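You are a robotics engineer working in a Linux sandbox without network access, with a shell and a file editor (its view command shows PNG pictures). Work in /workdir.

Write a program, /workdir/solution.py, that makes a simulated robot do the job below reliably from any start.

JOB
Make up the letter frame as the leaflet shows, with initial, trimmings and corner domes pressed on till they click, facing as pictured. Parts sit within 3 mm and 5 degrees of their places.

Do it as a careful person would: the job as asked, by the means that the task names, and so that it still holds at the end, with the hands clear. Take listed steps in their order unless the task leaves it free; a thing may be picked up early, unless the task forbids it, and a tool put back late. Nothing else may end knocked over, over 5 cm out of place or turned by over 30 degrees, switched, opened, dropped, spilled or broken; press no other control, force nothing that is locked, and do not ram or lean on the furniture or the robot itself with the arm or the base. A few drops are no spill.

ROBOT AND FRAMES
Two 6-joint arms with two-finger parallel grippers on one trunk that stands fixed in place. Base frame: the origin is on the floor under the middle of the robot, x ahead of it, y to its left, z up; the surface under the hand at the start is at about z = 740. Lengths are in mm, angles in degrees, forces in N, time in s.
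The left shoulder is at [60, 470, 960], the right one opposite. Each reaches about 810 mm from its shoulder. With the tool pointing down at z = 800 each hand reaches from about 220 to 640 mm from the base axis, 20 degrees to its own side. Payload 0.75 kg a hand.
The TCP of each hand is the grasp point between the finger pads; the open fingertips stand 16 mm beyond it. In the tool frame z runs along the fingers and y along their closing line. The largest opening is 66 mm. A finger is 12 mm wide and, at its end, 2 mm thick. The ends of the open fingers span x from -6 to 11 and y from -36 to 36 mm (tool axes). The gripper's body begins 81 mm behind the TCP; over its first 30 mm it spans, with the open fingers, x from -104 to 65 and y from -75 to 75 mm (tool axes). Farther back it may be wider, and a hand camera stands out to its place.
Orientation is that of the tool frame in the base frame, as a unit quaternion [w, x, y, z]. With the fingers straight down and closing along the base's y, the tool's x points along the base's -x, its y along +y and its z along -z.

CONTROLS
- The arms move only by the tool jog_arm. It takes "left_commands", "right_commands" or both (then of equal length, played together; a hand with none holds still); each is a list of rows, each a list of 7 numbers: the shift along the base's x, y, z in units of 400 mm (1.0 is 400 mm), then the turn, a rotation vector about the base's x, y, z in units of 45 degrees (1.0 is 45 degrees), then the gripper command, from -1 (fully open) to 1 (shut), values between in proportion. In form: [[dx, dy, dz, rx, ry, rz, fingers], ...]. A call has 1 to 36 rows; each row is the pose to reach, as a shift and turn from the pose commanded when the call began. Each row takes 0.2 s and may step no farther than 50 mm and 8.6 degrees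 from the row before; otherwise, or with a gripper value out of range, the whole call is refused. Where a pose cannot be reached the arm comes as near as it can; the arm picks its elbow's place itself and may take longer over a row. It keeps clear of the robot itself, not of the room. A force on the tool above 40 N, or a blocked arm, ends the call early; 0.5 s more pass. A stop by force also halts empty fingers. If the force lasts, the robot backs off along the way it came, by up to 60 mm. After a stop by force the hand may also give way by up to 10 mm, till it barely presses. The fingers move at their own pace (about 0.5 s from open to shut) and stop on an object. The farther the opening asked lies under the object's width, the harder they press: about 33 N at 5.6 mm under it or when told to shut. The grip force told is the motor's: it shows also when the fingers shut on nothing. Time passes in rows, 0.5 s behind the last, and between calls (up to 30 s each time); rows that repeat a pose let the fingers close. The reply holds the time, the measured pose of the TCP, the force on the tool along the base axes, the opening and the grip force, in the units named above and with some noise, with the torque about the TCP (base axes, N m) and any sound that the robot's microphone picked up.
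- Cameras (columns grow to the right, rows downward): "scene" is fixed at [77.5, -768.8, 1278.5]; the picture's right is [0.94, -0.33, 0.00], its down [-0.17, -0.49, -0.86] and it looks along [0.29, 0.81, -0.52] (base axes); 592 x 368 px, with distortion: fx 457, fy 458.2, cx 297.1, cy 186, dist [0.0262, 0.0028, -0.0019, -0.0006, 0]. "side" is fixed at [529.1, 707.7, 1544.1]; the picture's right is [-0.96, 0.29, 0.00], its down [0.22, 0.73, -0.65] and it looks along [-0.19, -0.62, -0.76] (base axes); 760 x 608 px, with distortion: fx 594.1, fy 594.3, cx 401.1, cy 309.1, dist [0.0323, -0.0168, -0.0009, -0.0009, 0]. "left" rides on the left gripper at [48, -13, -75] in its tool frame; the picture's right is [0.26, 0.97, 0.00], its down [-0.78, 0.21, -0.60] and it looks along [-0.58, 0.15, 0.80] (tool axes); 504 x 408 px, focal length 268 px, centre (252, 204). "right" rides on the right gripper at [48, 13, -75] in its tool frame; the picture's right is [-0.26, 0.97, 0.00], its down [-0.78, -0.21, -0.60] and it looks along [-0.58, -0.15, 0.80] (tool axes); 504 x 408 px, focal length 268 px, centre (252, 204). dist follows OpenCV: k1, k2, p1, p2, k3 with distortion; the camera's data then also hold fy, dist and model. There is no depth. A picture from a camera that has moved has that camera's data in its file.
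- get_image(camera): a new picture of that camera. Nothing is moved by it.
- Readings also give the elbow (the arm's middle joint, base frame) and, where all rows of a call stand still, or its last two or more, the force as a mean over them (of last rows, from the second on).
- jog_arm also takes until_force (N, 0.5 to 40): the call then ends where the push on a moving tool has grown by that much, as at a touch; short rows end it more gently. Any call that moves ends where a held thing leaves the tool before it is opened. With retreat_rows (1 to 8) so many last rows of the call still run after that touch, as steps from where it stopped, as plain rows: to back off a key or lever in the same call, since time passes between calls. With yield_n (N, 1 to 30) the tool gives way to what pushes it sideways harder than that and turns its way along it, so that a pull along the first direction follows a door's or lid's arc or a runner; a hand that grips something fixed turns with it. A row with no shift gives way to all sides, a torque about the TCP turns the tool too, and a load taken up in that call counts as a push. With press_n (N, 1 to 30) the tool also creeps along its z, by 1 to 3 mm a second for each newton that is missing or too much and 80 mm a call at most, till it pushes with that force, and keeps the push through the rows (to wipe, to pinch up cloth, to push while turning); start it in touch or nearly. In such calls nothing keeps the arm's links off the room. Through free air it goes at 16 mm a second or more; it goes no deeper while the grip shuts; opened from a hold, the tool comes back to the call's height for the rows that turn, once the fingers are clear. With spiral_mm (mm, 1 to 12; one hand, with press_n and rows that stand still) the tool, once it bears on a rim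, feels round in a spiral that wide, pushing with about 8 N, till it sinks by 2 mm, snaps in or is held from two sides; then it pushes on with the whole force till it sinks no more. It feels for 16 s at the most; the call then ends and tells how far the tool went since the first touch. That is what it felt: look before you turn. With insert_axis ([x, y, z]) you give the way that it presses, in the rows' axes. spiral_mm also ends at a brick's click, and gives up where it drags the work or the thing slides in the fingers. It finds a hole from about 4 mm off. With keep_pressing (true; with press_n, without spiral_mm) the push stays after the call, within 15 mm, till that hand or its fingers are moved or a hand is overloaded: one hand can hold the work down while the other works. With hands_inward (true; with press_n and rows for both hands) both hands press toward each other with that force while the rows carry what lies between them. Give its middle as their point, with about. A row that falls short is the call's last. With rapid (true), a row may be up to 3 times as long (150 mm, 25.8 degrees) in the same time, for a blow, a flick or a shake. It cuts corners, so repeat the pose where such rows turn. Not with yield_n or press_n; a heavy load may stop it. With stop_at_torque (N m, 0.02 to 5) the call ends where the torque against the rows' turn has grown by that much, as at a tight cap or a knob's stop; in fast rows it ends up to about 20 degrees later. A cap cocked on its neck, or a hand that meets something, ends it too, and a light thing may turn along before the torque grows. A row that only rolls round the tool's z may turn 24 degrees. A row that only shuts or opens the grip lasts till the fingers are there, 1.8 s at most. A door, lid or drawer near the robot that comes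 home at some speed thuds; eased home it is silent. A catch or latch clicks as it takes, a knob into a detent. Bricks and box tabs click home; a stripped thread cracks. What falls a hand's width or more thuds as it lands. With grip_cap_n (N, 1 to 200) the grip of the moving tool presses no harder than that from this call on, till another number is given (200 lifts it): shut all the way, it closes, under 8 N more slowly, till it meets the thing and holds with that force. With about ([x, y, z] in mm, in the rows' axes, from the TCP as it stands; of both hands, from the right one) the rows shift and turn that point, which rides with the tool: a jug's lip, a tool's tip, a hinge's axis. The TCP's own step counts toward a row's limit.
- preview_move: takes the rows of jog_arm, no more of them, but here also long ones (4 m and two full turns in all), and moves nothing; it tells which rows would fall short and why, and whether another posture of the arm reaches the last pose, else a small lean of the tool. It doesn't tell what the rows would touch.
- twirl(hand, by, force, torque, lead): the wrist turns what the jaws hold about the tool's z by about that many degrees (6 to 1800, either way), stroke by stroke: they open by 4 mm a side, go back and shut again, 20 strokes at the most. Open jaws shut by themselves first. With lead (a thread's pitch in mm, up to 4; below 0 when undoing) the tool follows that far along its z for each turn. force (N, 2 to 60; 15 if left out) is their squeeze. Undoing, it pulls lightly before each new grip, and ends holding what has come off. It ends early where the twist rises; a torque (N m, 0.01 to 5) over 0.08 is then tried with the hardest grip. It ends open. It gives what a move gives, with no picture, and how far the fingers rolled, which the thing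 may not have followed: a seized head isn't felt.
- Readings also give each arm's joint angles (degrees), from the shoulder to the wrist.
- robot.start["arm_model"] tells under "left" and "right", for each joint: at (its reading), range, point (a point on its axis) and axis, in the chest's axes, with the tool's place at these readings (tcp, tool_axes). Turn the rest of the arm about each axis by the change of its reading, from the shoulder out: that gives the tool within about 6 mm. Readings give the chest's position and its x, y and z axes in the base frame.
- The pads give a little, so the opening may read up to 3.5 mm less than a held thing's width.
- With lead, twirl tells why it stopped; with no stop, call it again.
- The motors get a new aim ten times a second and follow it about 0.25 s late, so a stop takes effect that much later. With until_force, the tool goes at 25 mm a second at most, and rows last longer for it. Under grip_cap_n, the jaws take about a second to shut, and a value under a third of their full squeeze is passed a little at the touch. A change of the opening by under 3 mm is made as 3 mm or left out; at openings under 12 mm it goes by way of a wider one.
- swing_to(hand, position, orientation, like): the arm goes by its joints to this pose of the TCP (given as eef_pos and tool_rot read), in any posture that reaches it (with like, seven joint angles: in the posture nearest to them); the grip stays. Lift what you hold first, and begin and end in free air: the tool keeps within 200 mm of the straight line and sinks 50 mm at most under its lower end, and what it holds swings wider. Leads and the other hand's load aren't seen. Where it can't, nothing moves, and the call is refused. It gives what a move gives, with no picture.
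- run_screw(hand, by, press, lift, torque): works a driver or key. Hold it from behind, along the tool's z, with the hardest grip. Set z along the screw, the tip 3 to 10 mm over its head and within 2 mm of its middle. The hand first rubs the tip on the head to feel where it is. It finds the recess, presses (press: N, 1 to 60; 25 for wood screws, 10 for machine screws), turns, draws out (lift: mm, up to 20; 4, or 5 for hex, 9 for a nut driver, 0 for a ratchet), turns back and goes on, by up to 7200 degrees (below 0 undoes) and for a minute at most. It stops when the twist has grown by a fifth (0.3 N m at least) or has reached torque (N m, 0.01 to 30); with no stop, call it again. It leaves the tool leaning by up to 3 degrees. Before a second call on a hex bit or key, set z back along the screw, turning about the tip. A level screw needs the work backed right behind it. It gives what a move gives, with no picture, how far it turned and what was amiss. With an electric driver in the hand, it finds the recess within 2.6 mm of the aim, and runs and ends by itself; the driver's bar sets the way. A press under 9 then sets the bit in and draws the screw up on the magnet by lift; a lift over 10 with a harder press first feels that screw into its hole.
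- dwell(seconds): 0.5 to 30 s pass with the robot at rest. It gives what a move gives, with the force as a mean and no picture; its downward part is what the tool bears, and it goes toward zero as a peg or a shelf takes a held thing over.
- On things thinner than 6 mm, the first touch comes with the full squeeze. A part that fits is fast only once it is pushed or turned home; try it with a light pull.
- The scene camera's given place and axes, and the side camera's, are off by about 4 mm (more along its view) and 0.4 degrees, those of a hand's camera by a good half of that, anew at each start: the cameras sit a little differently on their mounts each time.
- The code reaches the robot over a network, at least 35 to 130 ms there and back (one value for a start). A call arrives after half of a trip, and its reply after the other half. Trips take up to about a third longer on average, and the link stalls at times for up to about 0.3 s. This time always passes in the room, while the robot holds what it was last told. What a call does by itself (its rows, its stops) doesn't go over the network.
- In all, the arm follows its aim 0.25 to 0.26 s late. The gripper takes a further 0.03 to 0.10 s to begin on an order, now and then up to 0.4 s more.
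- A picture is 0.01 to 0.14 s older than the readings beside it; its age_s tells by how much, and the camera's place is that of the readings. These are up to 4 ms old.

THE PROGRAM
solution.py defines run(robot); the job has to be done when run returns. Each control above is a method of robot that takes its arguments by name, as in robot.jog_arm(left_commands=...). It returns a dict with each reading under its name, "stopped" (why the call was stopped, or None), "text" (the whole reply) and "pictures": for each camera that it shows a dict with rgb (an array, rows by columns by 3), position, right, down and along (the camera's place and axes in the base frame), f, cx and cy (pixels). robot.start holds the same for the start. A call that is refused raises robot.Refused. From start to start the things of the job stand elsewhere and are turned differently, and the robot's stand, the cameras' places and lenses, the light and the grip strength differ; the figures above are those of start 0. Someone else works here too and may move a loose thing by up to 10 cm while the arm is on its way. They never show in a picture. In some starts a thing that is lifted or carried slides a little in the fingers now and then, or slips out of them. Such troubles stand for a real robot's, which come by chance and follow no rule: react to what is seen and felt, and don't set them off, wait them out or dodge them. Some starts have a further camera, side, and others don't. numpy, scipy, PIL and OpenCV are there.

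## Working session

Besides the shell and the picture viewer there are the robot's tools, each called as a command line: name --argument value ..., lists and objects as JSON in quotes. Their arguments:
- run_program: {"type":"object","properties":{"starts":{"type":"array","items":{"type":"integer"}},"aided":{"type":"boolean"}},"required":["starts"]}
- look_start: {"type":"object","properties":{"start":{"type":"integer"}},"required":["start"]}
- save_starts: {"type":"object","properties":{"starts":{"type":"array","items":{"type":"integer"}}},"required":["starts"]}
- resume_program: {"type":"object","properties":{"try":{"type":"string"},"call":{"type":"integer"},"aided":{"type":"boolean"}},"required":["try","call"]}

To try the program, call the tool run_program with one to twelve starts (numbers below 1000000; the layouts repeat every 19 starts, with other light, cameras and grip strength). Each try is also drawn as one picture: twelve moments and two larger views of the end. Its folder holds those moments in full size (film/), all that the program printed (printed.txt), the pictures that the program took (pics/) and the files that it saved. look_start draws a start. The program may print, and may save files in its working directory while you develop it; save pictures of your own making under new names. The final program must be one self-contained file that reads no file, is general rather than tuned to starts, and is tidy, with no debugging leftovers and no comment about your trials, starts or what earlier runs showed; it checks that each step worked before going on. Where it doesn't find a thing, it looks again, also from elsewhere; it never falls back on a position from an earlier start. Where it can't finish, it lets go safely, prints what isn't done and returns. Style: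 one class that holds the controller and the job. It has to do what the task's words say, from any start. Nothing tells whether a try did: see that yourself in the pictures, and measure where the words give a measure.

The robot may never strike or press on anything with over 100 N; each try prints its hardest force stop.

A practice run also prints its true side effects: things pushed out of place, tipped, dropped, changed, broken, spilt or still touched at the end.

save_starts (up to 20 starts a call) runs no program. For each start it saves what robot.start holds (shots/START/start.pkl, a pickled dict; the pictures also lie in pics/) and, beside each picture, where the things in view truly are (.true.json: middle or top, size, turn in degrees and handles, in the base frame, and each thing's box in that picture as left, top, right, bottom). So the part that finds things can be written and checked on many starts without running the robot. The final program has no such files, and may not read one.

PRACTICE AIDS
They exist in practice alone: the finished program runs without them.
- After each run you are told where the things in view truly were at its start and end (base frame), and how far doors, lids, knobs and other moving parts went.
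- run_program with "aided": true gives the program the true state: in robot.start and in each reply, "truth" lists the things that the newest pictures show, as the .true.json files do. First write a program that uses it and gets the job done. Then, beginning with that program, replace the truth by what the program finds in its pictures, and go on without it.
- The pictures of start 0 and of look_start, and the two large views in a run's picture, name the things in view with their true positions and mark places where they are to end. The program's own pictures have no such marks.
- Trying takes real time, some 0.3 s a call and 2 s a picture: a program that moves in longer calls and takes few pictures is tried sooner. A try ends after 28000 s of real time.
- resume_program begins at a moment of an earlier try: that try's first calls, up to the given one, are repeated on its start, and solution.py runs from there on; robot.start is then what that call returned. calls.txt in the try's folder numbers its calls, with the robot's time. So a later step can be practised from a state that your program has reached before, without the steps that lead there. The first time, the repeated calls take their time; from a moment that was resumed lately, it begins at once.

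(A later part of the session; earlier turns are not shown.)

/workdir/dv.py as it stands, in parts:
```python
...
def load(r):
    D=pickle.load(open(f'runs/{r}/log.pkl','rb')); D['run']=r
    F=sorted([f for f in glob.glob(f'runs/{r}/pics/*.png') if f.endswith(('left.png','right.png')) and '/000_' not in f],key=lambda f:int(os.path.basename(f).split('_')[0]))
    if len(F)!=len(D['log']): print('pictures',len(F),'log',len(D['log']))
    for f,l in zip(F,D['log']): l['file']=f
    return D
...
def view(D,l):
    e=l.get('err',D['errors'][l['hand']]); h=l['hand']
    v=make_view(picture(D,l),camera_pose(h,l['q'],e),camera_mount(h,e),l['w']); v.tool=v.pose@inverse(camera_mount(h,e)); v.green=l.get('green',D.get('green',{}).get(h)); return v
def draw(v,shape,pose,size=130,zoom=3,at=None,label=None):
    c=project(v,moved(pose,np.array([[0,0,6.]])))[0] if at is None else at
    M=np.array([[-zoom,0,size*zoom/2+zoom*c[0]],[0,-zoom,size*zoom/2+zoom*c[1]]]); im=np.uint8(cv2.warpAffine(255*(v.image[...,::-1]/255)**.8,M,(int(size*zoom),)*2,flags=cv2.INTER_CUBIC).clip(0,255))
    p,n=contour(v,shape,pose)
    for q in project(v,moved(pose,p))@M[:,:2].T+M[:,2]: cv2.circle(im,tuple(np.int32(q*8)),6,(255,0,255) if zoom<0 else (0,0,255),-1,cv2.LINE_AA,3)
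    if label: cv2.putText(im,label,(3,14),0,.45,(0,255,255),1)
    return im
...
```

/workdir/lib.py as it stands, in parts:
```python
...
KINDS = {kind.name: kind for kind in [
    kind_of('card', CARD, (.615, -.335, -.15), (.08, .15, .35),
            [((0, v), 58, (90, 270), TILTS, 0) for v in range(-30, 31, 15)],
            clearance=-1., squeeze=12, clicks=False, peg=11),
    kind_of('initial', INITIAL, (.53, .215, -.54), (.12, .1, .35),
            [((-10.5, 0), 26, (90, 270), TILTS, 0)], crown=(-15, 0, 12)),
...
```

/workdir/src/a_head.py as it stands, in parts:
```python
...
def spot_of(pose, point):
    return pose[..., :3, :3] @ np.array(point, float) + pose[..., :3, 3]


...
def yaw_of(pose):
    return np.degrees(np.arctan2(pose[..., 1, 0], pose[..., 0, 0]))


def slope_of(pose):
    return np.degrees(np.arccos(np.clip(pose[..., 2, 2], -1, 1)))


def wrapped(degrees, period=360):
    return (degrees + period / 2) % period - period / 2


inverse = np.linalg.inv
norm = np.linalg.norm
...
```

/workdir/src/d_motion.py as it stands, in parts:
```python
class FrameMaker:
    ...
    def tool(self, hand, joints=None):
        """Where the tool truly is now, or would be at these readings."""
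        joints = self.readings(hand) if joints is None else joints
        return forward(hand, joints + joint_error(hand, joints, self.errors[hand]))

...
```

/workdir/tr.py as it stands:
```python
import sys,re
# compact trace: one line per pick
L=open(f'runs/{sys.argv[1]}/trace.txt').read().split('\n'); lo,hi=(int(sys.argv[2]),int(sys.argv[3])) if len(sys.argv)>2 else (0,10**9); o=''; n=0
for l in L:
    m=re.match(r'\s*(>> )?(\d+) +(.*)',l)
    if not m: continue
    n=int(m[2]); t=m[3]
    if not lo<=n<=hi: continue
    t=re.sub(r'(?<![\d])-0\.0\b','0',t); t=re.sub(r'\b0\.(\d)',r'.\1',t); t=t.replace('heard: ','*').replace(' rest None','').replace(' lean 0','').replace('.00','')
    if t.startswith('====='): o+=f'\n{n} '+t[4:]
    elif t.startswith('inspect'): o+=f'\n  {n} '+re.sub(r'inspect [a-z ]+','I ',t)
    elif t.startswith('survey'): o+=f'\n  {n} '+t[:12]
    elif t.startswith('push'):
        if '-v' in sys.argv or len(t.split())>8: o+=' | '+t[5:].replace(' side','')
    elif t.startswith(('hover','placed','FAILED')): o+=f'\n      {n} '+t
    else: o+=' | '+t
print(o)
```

View /workdir/runs/020_start38/film.png

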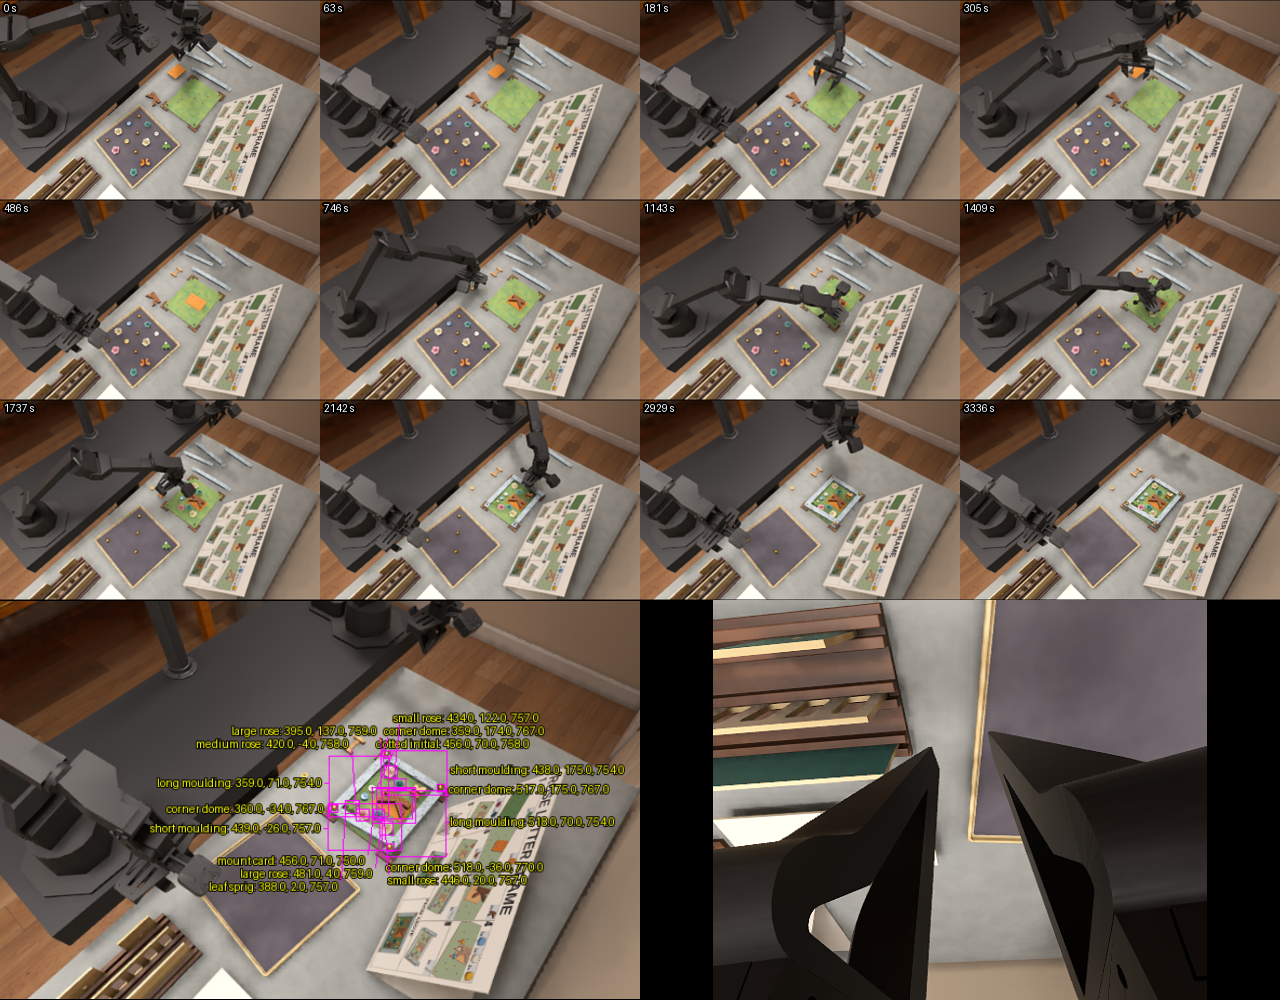

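```bash
cd /workdir; cat mont.py; cat > t40.py <<'E'
from dv import *
D=load('020_start38'); L=D['log']
ims=[]
for i,l in enumerate(L):
    if l['tag']=='aim_held' and l['n'] in (580,629,673,709,1647,1898):
        j=max(k for k in range(i) if L[k]['tag']=='pick_up')
        for m in (L[j],l):
            v=view(D,m); k=KINDS[l['held'][0]]
            ims.append(draw(v,k.shape,v.tool@l['held'][1],size=130,zoom=2.3,label=f"{m['n']} {m['tag']}"))
            t=[x for x in m['truth'] if x['name']==k.name] if m['truth'] else []
            for x in t:
                p=np.array(x.get('middle',x.get('top'))); q=spot_of(inverse(v.tool),p)
                if norm(q)<40: print(m['n'],k.name,q,{a:b for a,b in x.items() if a not in('name','box')})
cv2.imwrite('v/a.png',np.vstack([np.hstack(ims[i:i+4]) for i in range(0,len(ims),4)]))
E
python3 t40.py
```

```text
import cv2, numpy as np
def mont(ims, cols, labels=None):
    h=max(i.shape[0] for i in ims); w=max(i.shape[1] for i in ims)
    rows=(len(ims)+cols-1)//cols
    M=np.zeros((rows*h,cols*w,3),np.uint8)
    for k,i in enumerate(ims):
        i=i.copy()
        if i.ndim==2: i=cv2.cvtColor(i,cv2.COLOR_GRAY2BGR)
        if labels: cv2.putText(i,str(labels[k]),(4,16),0,0.55,(0,255,255),2)
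        M[k//cols*h:k//cols*h+i.shape[0],k%cols*w:k%cols*w+i.shape[1]]=i
    return MTraceback (most recent call last):
  File "/workdir/t40.py", line 12, in <module>
    p=np.array(x.get('middle',x.get('top'))); q=spot_of(inverse(v.tool),p)
                                                ~~~~~~~^^^^^^^^^^^^^^^^^^^
  File "/workdir/lib.py", line 54, in spot_of
    return pose[..., :3, :3] @ np.array(point, float) + pose[..., :3, 3]
           ~~~~~~~~~~~~~~~~~~^~~~~~~~~~~~~~~~~~~~~~~~
ValueError: matmul: Input operand 1 does not have enough dimensions (has 0, gufunc core with signature (n?,k),(k,m?)->(n?,m?) requires 1)
```

View /workdir/v/a.png

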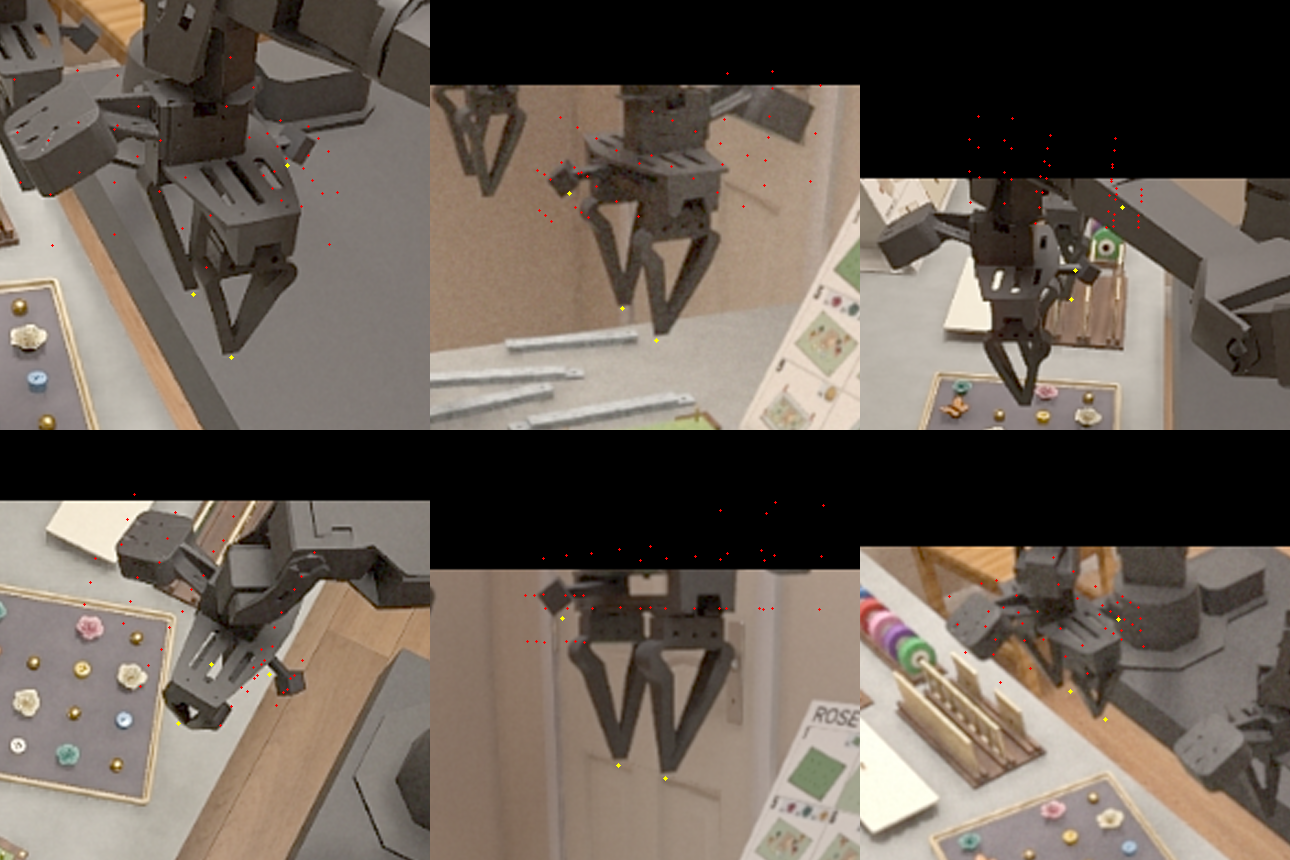

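```bash
cd /workdir; python3 - <<'E'
from dv import *
D=load('020_start38'); L=D['log']
for x in L[80]['truth'][:4]: print(x)
E
```

```text
{'name': 'long moulding', 'centre': [425.0, 238.0, 746.0], 'size': [230.0, 22.0, 12.0], 'yaw': 1.0, 'tilt': 0, 'foot_top_z': [740.0, 752.0]}
{'name': 'short moulding', 'centre': [295.0, 308.0, 746.0], 'size': [180.0, 22.0, 12.0], 'yaw': 7.0, 'tilt': 0, 'foot_top_z': [740.0, 752.0]}
{'name': 'long moulding', 'centre': [326.0, 381.0, 746.0], 'size': [230.0, 22.0, 12.0], 'yaw': 168.0, 'tilt': 0, 'foot_top_z': [740.0, 752.0]}
{'name': 'short moulding', 'centre': [455.0, 456.0, 746.0], 'size': [180.0, 22.0, 12.0], 'yaw': -8.0, 'tilt': 0, 'foot_top_z': [740.0, 752.0]}
```

```bash
cd /workdir; cat > t40.py <<'E'
from dv import *
D=load('020_start38'); L=D['log']
ims=[]
for i,l in enumerate(L):
    if l['tag']=='aim_held' and l['n'] in (580,629,673,709,1647,1898):
        j=max(k for k in range(i) if L[k]['tag']=='pick_up')
        for m in (L[j],l):
            v=view(D,m); k=KINDS[l['held'][0]]
            ims.append(draw(v,k.shape,v.tool@l['held'][1],size=130,zoom=2.3,label=f"{m['n']} {m['tag']}"))
            t=[x for x in m['truth'] if x['name']==k.name] if m['truth'] else []
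            for x in t:
                p=np.array(x['centre']); q=spot_of(inverse(v.tool),p)
                if norm(q)<40: print(m['n'],k.name,q,'yaw-model',wrapped(x['yaw']-yaw_of(v.tool@l['held'][1])).round(1),x['tilt'],slope_of(v.tool@l['held'][1]).round(1))
cv2.imwrite('v/a.png',np.vstack([np.hstack(ims[i:i+4]) for i in range(0,len(ims),4)]))
E
python3 t40.py
```

```text
576 large rose [ 0.88 -1.89 11.59] yaw-model -0.3 0 0.0
580 large rose [ 1.61 -1.37 11.61] yaw-model 14.0 1 1.1
625 small rose [ 2.53 -1.39 12.69] yaw-model 0.2 0 0.0
629 small rose [ 2.26 -1.12 11.78] yaw-model -0.0 1 1.2
669 small rose [ 1.61 -1.44 11.62] yaw-model -1.6 0 0.0
673 small rose [ 1.31 -1.42 11.14] yaw-model -0.9 1 1.1
705 small rose [ 2.98 -1.55 12.67] yaw-model -0.3 0 0.0
709 small rose [ 3.19 -0.83 12.38] yaw-model 0.1 1 1.1
1642 corner dome [ 5.05 -2.94 14.68] yaw-model -96.1 0 0.0
1647 corner dome [ 4.08  0.1  16.06] yaw-model -97.1 0 1.0
1893 corner dome [ 4.4  -2.2  15.78] yaw-model -102.4 0 0.0
1898 corner dome [ 4.65 -1.16 16.98] yaw-model -101.3 1 1.0
```

View /workdir/v/a.png

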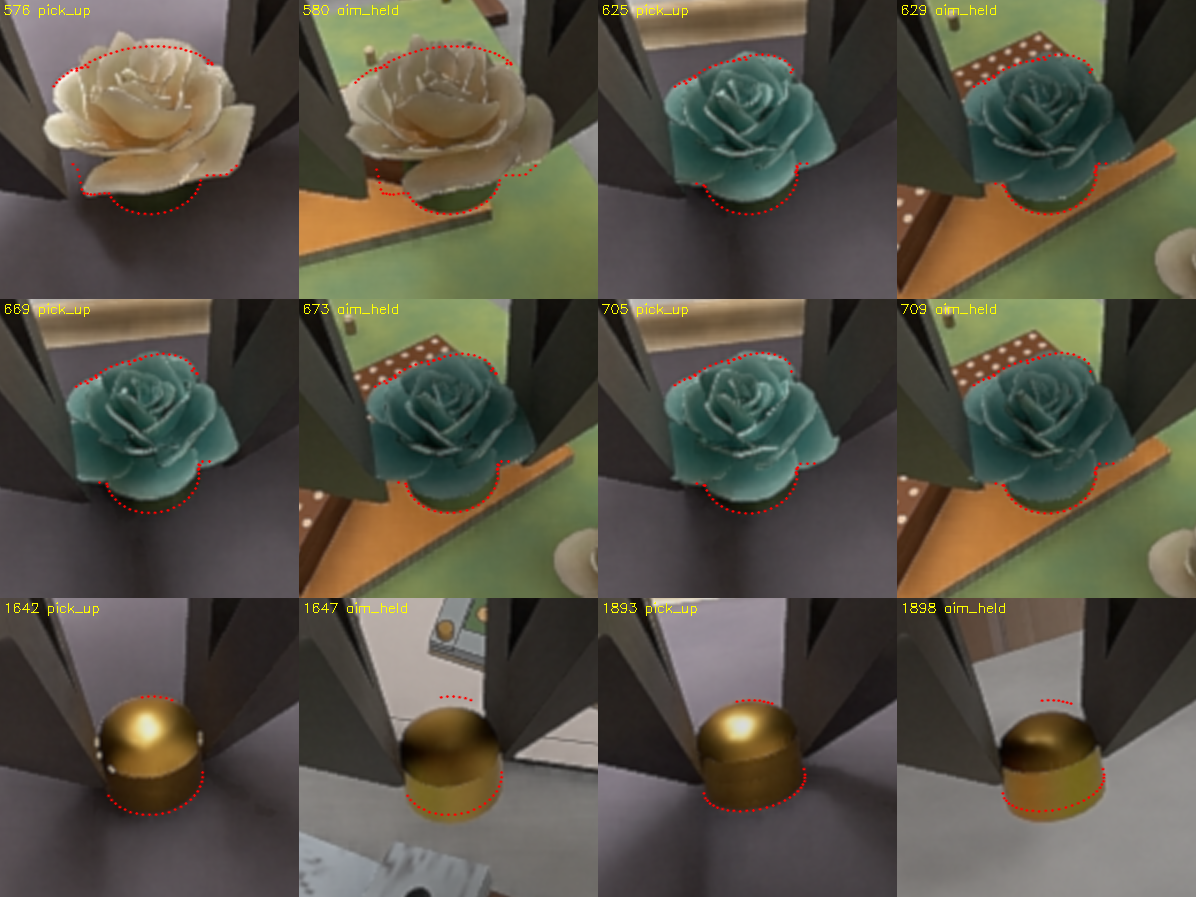

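```bash
cd /workdir; ls runs; cat > t41.py <<'E'
from dv import *
NAME={'mount card':'card','dotted initial':'initial'}
def tname(x):
    n=NAME.get(x['name'],x['name'])
    return n
def true_board(D):
    P=[]
    for l in D['log']:
        for x in l['truth'] or []:
            if 'board' in x['name']: P.append(x['centre']+[x['yaw']])
    return np.array(P).mean(0) if P else None
for r in ['020_start33','020_start38']:
    D=load(r); L=D['log']; print(r,true_board(D),D['board'][:3,3],yaw_of(D['board']))
    names=set(x['name'] for l in L for x in l['truth'] or []); print(names)
    for x in L[-1]['truth']: print(x['name'],x['centre'],x['size'],x['yaw'],x['foot_top_z'])
    break
E
python3 t41.py; python3 tr.py 020_start33 | cut -c1-330
```

```text
002_start0
003_start0
004_start0
005_start0
006_start0
007_start0
007_start1
008_start0
008_start1
009_start0
010_start0
011_start0
012_start0
013_start104
014_start100
014_start106
014_start107
014_start116
015_start116
016_start116
017_start104
017_start116
018_start19
019_start19
019_start21
020_start33
020_start38
020_start33 None [535.03  15.66 748.07] -90.50029778726675
{'dotted initial', 'small rose', 'short moulding', 'large rose', 'long moulding', 'medium rose', 'mount card', 'leaf sprig', 'corner dome'}
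long moulding [617.0, 20.0, 754.0] [230.0, 22.0, 12.0] 90.0 [748.0, 760.0]
short moulding [539.0, 123.0, 754.0] [180.0, 22.0, 12.0] 0.0 [748.0, 760.0]
long moulding [459.0, 20.0, 754.0] [230.0, 22.0, 12.0] 90.0 [748.0, 760.0]
short moulding [538.0, -84.0, 754.0] [180.0, 22.0, 12.0] 180.0 [748.0, 760.0]
mount card [557.0, 19.0, 750.0] [58.0, 84.0, 4.0] -90.0 [748.0, 752.0]
dotted initial [556.0, 19.0, 758.0] [47.0, 68.0, 12.0] -90.0 [752.0, 764.0]
corner dome [617.0, 124.0, 767.0] [16.0, 16.0, 13.0] 147.0 [760.0, 773.0]
corner dome [459.0, -84.0, 768.0] [16.0, 16.0, 13.0] 176.0 [761.0, 775.0]
corner dome [617.0, -84.0, 767.0] [16.0, 16.0, 13.0] 167.0 [760.0, 773.0]
corner dome [459.0, 124.0, 767.0] [16.0, 16.0, 13.0] 19.0 [760.0, 773.0]
large rose [581.0, -47.0, 759.0] [29.0, 29.0, 21.0] -90.0 [748.0, 770.0]
large rose [495.0, 87.0, 759.0] [29.0, 29.0, 21.0] -87.0 [748.0, 770.0]
small rose [546.0, -30.0, 757.0] [23.0, 23.0, 19.0] -90.0 [748.0, 767.0]
small rose [534.0, 72.0, 757.0] [23.0, 23.0, 19.0] -87.0 [748.0, 767.0]
medium rose [519.0, -54.0, 758.0] [26.0, 26.0, 20.0] -85.0 [748.0, 768.0]
leaf sprig [488.0, -49.0, 757.0] [34.0, 34.0, 18.0] -90.0 [748.0, 766.0]
 | left 12 rms .29 [.7 -.2 -.1 -1.3 .5 4.2 .0 -.2 .5 -.5 .3 0] [0 -.6 3.4 -.1 -.1 -.2] | right 12 rms .23 [-1.5 .7 -.5 1.3 2.4 0 0 1.3 -2.0 .0 .4 .0] [-2.8 .8 3.5 .1 -.1 0] | board [535.0 15.7 748.1] -90.50
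  135 survey False
  158 survey True 
158 = card [.0 18.0] cpu 39
  163 I .88 .89 [359.1 93.6 750.0] 24.17 [1.1 -.4] | plan left 6.45 tilt  rest ([359.1 93.6 750.0] -90.50) | above left .89 [-.3 -.4 -.7] .12 | shut .10 57.50 .88 [0 .1 .1] .09
  198 I .73 .88 [360.0 93.0 750.0] -90.67 [.9 -.6] | plan left 2.45 tilt 35 | above left .88 [.3 .3 -.3] .13 | shut .66 57.50 .78 [-1.8 0 1.5] .43
      228 hover .82 px .54 [-.3 .0 .2] [.1 -.3 .1] 57.50 | scene .76 [.0 .1 .3] [-.1 .3 0] | set 0 0 1.78 0
      241 placed .84 [1.1 .7 -.1] .05
241 = initial [.0 18.0] cpu 41
  244 I .65 .57 [379.3 -45.6 740.0] -8.89 [-.7 .4] | plan right 6.68 tilt  rest ([379.3 -45.6 740.0] -105.50) | above right .67 [.4 0 -.3] .35 | shut .51 25 .70 [-.7 -.5 -.1] 1.08
  281 I .48 .63 [380.6 -46.2 740.0] -105.65 [1.3 -.6] | plan left 2.63 tilt 40 | above left .76 [-.5 .2 -1.1] .32 | shut .99 27.30 .68 [.4 .6 1.8] -5.07
      303 hover .80 px .93 [-.3 -.3 -.1] [.3 -.8 .2] 27.30 | scene .73 [.6 -.9 .5] [.1 0 .2] | *snap | -6.1/2 -7.7/8 -7.6/6 -8.7/10 -8.6/5 [-1.0 .6] | set 0 0 -.04 1
      327 placed .76 [.1 .1 -.1] -.22
327 = yellow bead [-30.0 -47.0] cpu 43
  331 I .30 .95 [465.9 -308.1 744.0] -52.61 [1.9 -.1] | plan right 1.40 tilt 30 | above right .96 [.4 .3 .0] 1 | shut .94 17 .92 [-.5 .1 .3] 1
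      363 hover .88 px .71 [.3 .0 -.2] [0 0 0] 17 | peg .63 [.2 .5] | scene .73 [1.1 -.1 .8] [.1 .3 .0] | -.1/9 -4.5/8 -4.7/12 -4.8/13 -5.3/18 -5.5/18 -5.1/6 [.1 1.0] | set 0 0 -.06 1
      382 placed .91 [-1.8 .8 .0] -1 | *snap | -.3/8 -.9/15 -.8/13 -1.3/14 -1.8/18 .2/2 [.7 2.3] | pressed right .89 [.8 1.7 0] -.84 2
408 = white bead [.0 -47.0] cpu 45
  411 I .75 .94 [527.6 -193.1 744.0] -152.84 [1.6 -1.1] | plan right .84 tilt 25 | above right .94 [.3 -.1 .0] 1 | shut .89 17 .94 [.0 .0 .0] -2
      430 hover .92 px  [.0 .0 .0] [0 0 0] 17 | peg .62 [.0 .0] | scene .64 [.6 .8 .6] [-.1 .0 0] | -2.1/5 -2.2/9 -2.4/10 -2.6/12 -2.5/5 [-.9 -.4] | set 0 0 5.45 2
      452 hover .92 px .74 [-.3 0 .1] [-.4 0 -.9] 16.80 | peg .69 [.1 0] | scene .63 [1.2 .8 .7] [-.2 -.1 .0] | -1.4/6 -1.4/5 -1.5/8 -1.6/12 -1.3/1 [-.3 -1.2] | set 2.20 0 7 2
      464 hover .92 px .74 [-.3 0 .1] [.0 0 0] 17 | peg .67 [.1 .1] | scene .60 [1.1 .8 .7] [-.2 0 .0] | -2.0/6 -2.0/8 -2.5/9 -2.6/10 -2.7/1 [-.2 1.1] | set -2.20 0 5.94 2
      482 hover .93 px .74 [-.3 0 .1] [-.4 0 -.9] 17 | peg .66 [0 -.1] | scene .62 [.4 .5 .6] [-.3 0 .1] | set 0 2.20 7.12 2
      505 hover .93 px .74 [-.3 0 .1] [0 0 0] 17 | peg .63 [.2 .1] | scene .61 [.6 .4 .6] [-.3 .0 .1] | set 0 -2.20 7.05 2
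      528 hover .91 px .74 [-.3 0 .1] [0 0 0] 17 | peg .64 [.1 .0] | scene .61 [.6 .3 .5] [-.3 .1 .0] | -.1/7 -.7/9 -1.6/12 -1.6/12 -1.4/2 [.1 .6] | set 4 0 5.43 2
      552 hover .54 px 4.77 [-2.1 -.1 1.0] [-.4 0 -.9] 17
  569 I .75 .94 [527.4 -192.3 744.0] -150.95 [-.2 .7] | plan right .84 tilt 25 | above right .96 [.8 -.4 .0] -1 | shut 1.09 17 .95 [-1.0 -.1 .4] -2
      591 hover .94 px  [0 0 .0] [0 0 .0] 17 | peg .68 [0 .0] | scene .66 [-.1 .0 .6] [-.1 .0 .1] | -.3/6 -3.7/4 -4.1/9 -4.6/11 -5.1/12 -5.7/13 -5.7/14 -4.6/4 [-.3 .3] | set 0 0 -.26 2
      618 placed .94 [-.5 .8 .0] 2 | *snap | -4.0/7 -4.1/9 -4.3/12 -4.5/17 -4.8/19 -5.8/24 -4.1/1 [1.6 1.7] | pressed right .93 [.8 .2 0] -.97 3
645 = blue bead [30.0 -47.0] cpu 51
  648 I .56 .92 [407.3 -249.0 744.0] -61.55 [1.3 1.0] | plan right .55 tilt 20 | above right .93 [0 .6 .0] 1 | shut .70 17 .92 [-.8 -.1 .3] -1
      681 hover .84 px .57 [.1 .2 0] [.7 .0 1.9] 17 | peg .75 [.0 .0] | scene .58 [.5 .7 .4] [-.1 .1 -.1] | -4.4/2 -4.6/8 -4.9/14 -4.9/12 -5.0/15 -5.4/17 -4.8/2 [.3 .9] | set 0 0 .43 3
      707 placed .90 [-1.0 1.5 .0] -1 | *snap | -.3/7 -.7/10 -1.0/15 -1.1/18 -1.7/18 -1.3/0 [.7 .3] | pressed right .91 [1.8 .7 0] -.39 4
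733 = large rose [67.0 43.0] cpu 54
  736 I .55 .86 [526.7 -251.1 744.0] -91.26 [.7 .9] | plan right 1.85 tilt 30 | above right .69 [.3 .0 .3] .10 | shut 1 27.30 .40 [-.5 -.2 1.2] .57
      755 hover .59 px .63 [.0 -.1 -.3] [-.1 -1.4 .1] 27.30 | peg .75 [.0 .4] | scene .62 [1.3 .9 -.4] [0 .1 .1] | *snap | -3.0/6 -3.7/6 -3.9/5 -8.3/9 -8.4/10 -9.4/12 -8.8/4 [0 .9] | set 0 0 -.65 5
      781 placed .65 [.1 .3 .1] -.15
781 = small rose [50.0 8.0] cpu 54
  784 I .71 .86 [467.8 -191.6 744.0] -61.01 [1.8 .4] | plan right .93 tilt 25 | above right .72 [.0 0 -.1] .21 | shut .75 21 .46 [-.4 .0 -.3] .84
      812 hover .62 px 1.44 [.2 -.3 .5] [-.3 1.9 .1] 21 | peg .70 [0 .3] | scene .53 [1.2 .7 .2] [.0 .4 .1] | set 0 0 7.75 5
      835 hover .63 px .91 [-.1 -.2 .6] [-.2 1.6 .1] 21 | peg .62 [0 .2] | scene .49 [1.0 .5 .5] [-.2 .5 .0] | -1.4/7 -1.4/8 -1.5/10 -1.5/13 -1.3/0 [1.6 .8] | set 2.20 0 7.60 5
      859 hover .55 px .03 [.0 .0 0] [-.1 .0 .0] 21 | peg .71 [.1 .2] | scene .52 [.9 .5 .8] [-.1 .6 .0] | *snap | -1.5/2 -1.8/3 -2.2/6 -6.7/7 -6.9/11 -7.9/16 -7.4/1 [.3 .9] | set -2.20 0 .14 6
      878 placed .71 [-.3 .0 -.1] .70
878 = medium rose [74.0 -19.0] cpu 56
  881 I .50 .86 [464.9 -366.4 744.0] -81.04 [2.9 -.4] | plan right .93 tilt 10 | above right .84 [.1 -.1 -.2] -.09 | shut .71  .02 [0 2.5 .0] -1.52
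  912 I .39 .86 [459.0 -291.5 744.0] -84.56 [-5.9 74.9]
  915 I .53 .86 [458.7 -291.3 744.0] -84.44 [-.3 .2] | plan right .46 tilt 15 | above right .84 [.5 .3 -.1] -.07 | shut .58 23.30 .63 [-.3 .6 1.1] -5.45
      936 hover .61 px .17 [.1 .1 -.2] [-.1 .4 .1] 23.30 | peg .73 [0 0] | scene .76 [.7 .7 .3] [-.3 -.1 .1] | *snap | -3.1/3 -3.6/5 -8.1/6 -8.9/10 -9.1/2 [-.5 -.4] | set 0 0 -.44 7
      960 placed .81 [.3 -.1 -.1] 4.44
960 = small rose [-52.0 -4.0] cpu 58
  963 I .60 .87 [584.7 -369.2 744.0] 48.94 [.7 -1.2] | plan right 4.45 tilt  rest ([334.9 2.4 740.0] -60.50) | above right .84 [.2 .5 .0] -.07 | shut .40 21.40 .73 [-.4 -.1 -.4] .45
  1016 I .44 .83 [334.9 2.3 740.0] -60.83 [0 -.1] | plan left .45 tilt 20 | above left .71 [-.3 -.6 -.5] .12 | shut .49 21 .40 [-.8 .2 -.3] -3.10
      1051 hover .66 px 1.32 [-.6 -.3 .2] [.0 -2.3 -.1] 21 | peg .78 [-.3 .2] | scene .59 [-.2 .4 .7] [.3 .3 .1] | *snap | -1.2/4 -1.4/6 -5.4/5 -6.5/9 -6.4/3 [-1.1 -.3] | set 0 0 .36 8
      1067 placed .72 [-.1 -.4 -.1] 3.57
1067 = large rose [-67.0 -43.0] cpu 60
  1071 I .47 .86 [406.2 -307.0 744.0] -21.08 [2.2 1.0] | plan right 3.70 tilt 35 | above right .71 [.4 .1 .2] .24 | shut .72 26.90 .51 [-1.3 -.3 2.2] -1.75
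      1092 hover .62 px .28 [.1 .1 -.1] [.3 .1 -.1] 26.90 | peg .78 [-.2 -.1] | scene .67 [-.3 .4 1.4] [.2 .5 -.2] | -.7/7 -.7/7 -.8/9 -.8/11 -.7/1 [1.1 .2] | set 0 0 4.81 8
      1116 hover .61 px .48 [.3 .1 -.7] [.1 -.4 -.1] 27.30 | peg .75 [-.3 -.2] | scene .64 [-.5 .3 1.2] [0 .5 -.2] | *snap | -3.9/6 -4.6/8 -4.8/10 -5.7/12 -5.6/2 [.9 .8] | set 2.20 0 -2.40 9
      1140 placed .63 [0 .8 -.1] 3.28
1140 = butterfly [-62.0 40.0] cpu 61
  1143 I .32 .20 [581.8 -314.4 744.0] 142.34 [-4.2 -2.4]
  1168 survey True 
  1171 I .32 .21 [580.3 -314.2 744.0] 139.66 [-1.7 -2.2]
  1194 survey True 
  1197 I .31 .25 [582.2 -314.5 744.0] 139.33 [-3.8 -2.5]
  1220 survey True 
  1223 I .31 .22 [579.9 -313.9 744.0] 140.51 [-6.1 -1.9]
  1246 survey True 
  1249 I .32 .24 [582.3 -314.3 744.0] 139.48 [-3.7 -2.3]
  1272 survey True 
      1272 FAILED the butterfly would not go on
1272 = leaf sprig [59.0 -50.0] cpu 94
  1276 I .51 .72 [587.5 -194.1 744.0] -40.88 [1.5 1.9] | plan right 9.29 tilt 15 rest ([334.9 2.4 740.0] -15.50) | above right .79 [.6 -.1 0] -.22 | shut .32 14.10 .59 [-2.7 -.6 -.7] 2.63
  1319 I .32 .83 [334.0 3.0 740.0] -16.17 [-.9 .5] | plan left 4.46 tilt 50 | above left .75 [.4 .0 .3] -.18 | shut .87 13.70 .82 [.9 .0 .1] -.11
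      1351 hover .89 px .13 [.1 0 -.1] [.0 .7 .0] 13.70 | peg .67 [0 .0] | scene .65 [-.2 .4 .3] [.4 -.2 -.2] | *snap | -.8/7 -1.0/7 -1.6/11 -7.1/8 -7.2/4 [.2 .5] | set 0 0 -.01 10
      1367 placed .61 [1.2 .7 .1] -.56
1367 = long moulding [.0 79.0] cpu 96
  1371 I .77 .77 [549.5 193.8 740.0] 5.24 [5.5 -.2] | plan left 14.88 tilt 35 lean 12 | above left .60 [.3 .3 -.7] .03 | shut 1.16 21 .55 [-.4 -.3 1.0] -.08
      1391 hover .64 px 1.01 [-.3 .3 -.5] [0 -.3 -.3] 21 | scene .62 [.8 -.2 .3] [.4 -.3 .3] | -1.0/6 -1.0/5 -1.3/9 -1.3/10 -1.1/0 [.3 -.4] | set 0 0 11.66 10
      1405 placed .64 [.6 -.7 -.1] -.20
1405 = long moulding [.0 -79.0] cpu 98
  1409 I .78 .80 [429.9 299.9 740.0] .63 [1.9 -.1] | plan left .49 tilt 5 | above left .75 [-.3 .2 -.7] -.08 | shut .73 21 .76 [-.4 .3 .9] -.16
      1432 hover .63 px .19 [-.4 .1 .2] [0 -.1 -.1] 21 | scene .51 [.7 -.6 .0] [-.3 -.4 -.1] | -1.1/2 -2.1/3 -4.4/2 -6.8/3 -8.9/2 -11.4/3 -14.0/3 -16.7/2 -16.7/1 [.3 -.8] | set 0 0 .91 10
      1451 placed .65 [.5 .1 -.2] .09
1451 = short moulding [-104.0 .0] cpu 100
  1454 I .77 .76 [472.4 248.5 740.0] 3.18 [.4 .5] | plan left .21 tilt 10 | above left .67 [.9 .3 -.8] -.06 | shut .84 21 .58 [1.8 .2 1.3] -.13
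      1484 hover .63 px .72 [-.2 -.4 -1.3] [.0 -1.2 .4] 21 | scene .66 [-.1 .6 .2] [-.3 0 .1] | set 0 0 -.20 10
      1495 placed .62 [.2 -.1 -.1] -.02
1495 = short moulding [104.0 .0] cpu 101
  1498 I .83 .78 [510.0 339.7 740.0] -.37 [0 1.7] | plan left 4.89 tilt  rest ([334.9 2.4 740.0] -60.50) | above left .71 [.2 -.2 -.7] -.01 | shut .86 21 .58 [-1.4 .2 1.2] -.23
  1538 I .73 .74 [333.0 4.4 740.0] 119.60 [-1.9 2.0] | plan right .89 tilt 20 | above right .63 [-.5 3.0 -.8] -.13 | shut .97 21 .61 [-1.3 -.1 1.6] .24
      1578 hover .71 px .23 [1.4 0 -.6] [0 -.4 0] 21 | scene .66 [.2 .7 .0] [-.4 .1 -.2] | set 0 0 .37 10
      1601 placed .66 [1.0 -.6 -.1] -.12
1601 = corner dome [-104.0 79.0] cpu 105
  1604 I .38 .78 [408.0 -190.4 744.0] 1.73 [0 1.6] | plan right 4.94 tilt  rest ([334.9 2.4 740.0] -90.50) | above right .87 [.5 .3 -.2]  | shut .65 14.90 .73 [.3 .1 .8] -
  1638 I .27 .92 [335.6 3.6 740.0] -.68 [.7 1.2] | plan left .94 tilt 25 | above left .89 [-.1 -.7 -.2] - | shut .21 14.90 .87 [-.4 -.1 .2] -
      1660 hover .94 px .54 [-.6 .4 1.9] [.1 .6 0] 14.90 | peg .52 [.0 .1] | scene .66 [.7 -.4 -.2] [.2 .0 -.1] | 0/8 -4.6/9 -4.6/11 -4.9/14 -5.0/14 -5.1/14 -4.6/2 [.4 .3] | set 0 0 1.94 10
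      1681 placed .75 [1.8 .4 .1]  | *snap | -.2/8 -.5/13 -.7/15 -1.5/17 -1.2/3 [.9 -1.0] | pressed left .79 [1.5 -.6 .5] 1.06 11
1703 = corner dome [104.0 79.0] cpu 106
  1707 I .36 .80 [466.7 -249.8 744.0] 4.41 [.7 .2] | plan right 1.30 tilt 30 | above right .91 [.3 .3 0] - | shut .96 15.10 .85 [.5 .0 -.3] -
      1742 hover .87 px .34 [.2 0 -.1] [.0 2.5 0] 15.10 | peg .63 [1.1 .5] | scene .69 [1.7 .3 -.4] [-.2 .1 -.2] | -.2/9 -.4/11 -1.3/12 -1.4/11 -1.2/4 [.8 .2] | set 0 0 6.81 11
      1766 hover .89 px 3.09 [-.1 -.1 -.6] [0 6.7 .0] 15.10 | peg .41 [.6 .3] | scene .59 [.6 -.2 .2] [-.3 -.1 -.2] | set 2.20 0 6.06 11
      1789 hover .91 px 4.06 [-.3 -.1 -1.0] [.0 7.1 0] 15.10
  1806 I .38 .82 [465.9 -250.9 744.0] -.14 [-.8 -1.1] | plan right 1.30 tilt 30 | above right .90 [.2 .6 -.2]  | shut .90 14.90 .89 [-.7 .0 .4] 
      1830 hover .88 px 2.02 [.3 .0 1.0] [.0 .7 0] 14.90 | peg .63 [1.0 .5] | scene .69 [1.5 .2 -.5] [-.1 .1 -.2] | set 0 0 9.14 11
      1843 hover .90 px 1.97 [.7 .1 .3] [.0 3.0 0] 14.90 | peg .43 [.5 .2] | scene .60 [.7 -.1 .3] [-.2 0 -.2] | set 2.20 0 7.93 11
      1854 hover .84 px 1.94 [.2 -.2 1.1] [-.2 4.5 .0] 14.90 | peg .51 [-.2 -.3] | scene .60 [0 -.8 .1] [-.2 0 -.2] | -.5/5 -4.4/7 -4.5/12 -4.9/13 -5.7/13 -6.8/13 -7.3/13 -11.3/14 -10.9/5 [-.5 -.8] | set -2.20 0 -2.82 11
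      1871 placed .88 [-1.2 2.3 .1] - | *snap | -2.0/7 -2.1/9 -2.3/12 -3.2/17 -3.2/16 -3.5/19 -3.9/21 -2.2/2 [.9 .6] | pressed right .88 [1.9 1.0 .4] -.56 12
1899 = corner dome [-104.0 -79.0] cpu 109
  1902 I .36 .84 [526.3 -309.4 744.0] 4.06 [2.3 .6] | plan right 3.05 tilt 40 | above right .88 [-.4 .4 0]  | shut 1.15 15.10 .86 [-.5 .1 .4] -
      1923 hover .94 px .33 [.1 0 -.4] [0 -.4 .0] 15.10 | peg .52 [-.3 -.1] | scene .60 [1.2 .3 -.4] [-.2 .0 -.2] | -4.0/8 -3.9/7 -4.2/11 -4.5/12 -4.6/13 -5.5/14 -6.3/15 -7.9/14 -8.1/16 -7.5/6 [.1 1.1] | set 0 0 -1.89 12
      1952 placed .64 [1.6 -2.6 .2] - | *snap | pressed left .78 [-.3 .4 .2] .43 13
1964 = corner dome [104.0 -79.0] cpu 110
  1968 I .38 .75 [405.0 -365.1 744.0] -.77 [1.0 -1.1] | plan right  tilt  | above right .83 [.5 .5 -.3]  | shut .38 15.10 .76 [-.6 0 .7] 
      1988 hover .73 px 1.17 [.7 .1 -1.4] [-.1 3.1 .0] 15.10 | peg .54 [.3 .3] | scene .66 [.3 1.1 -1.2] [.1 .2 -.1] | -2.9/2 -3.2/7 -3.4/12 -4.0/13 -4.1/13 -4.3/14 -6.4/13 -6.9/17 -6.6/6 [-.7 -.7] | set 0 0 -1.52 13
      2007 placed .77 [2.4 -.9 .1] - | *snap | -.3/13 -.3/11 -.6/16 -1.4/19 -1.0/2 [.1 .1] | pressed right .78 [.5 -1.5 .5] 1.02 14
```

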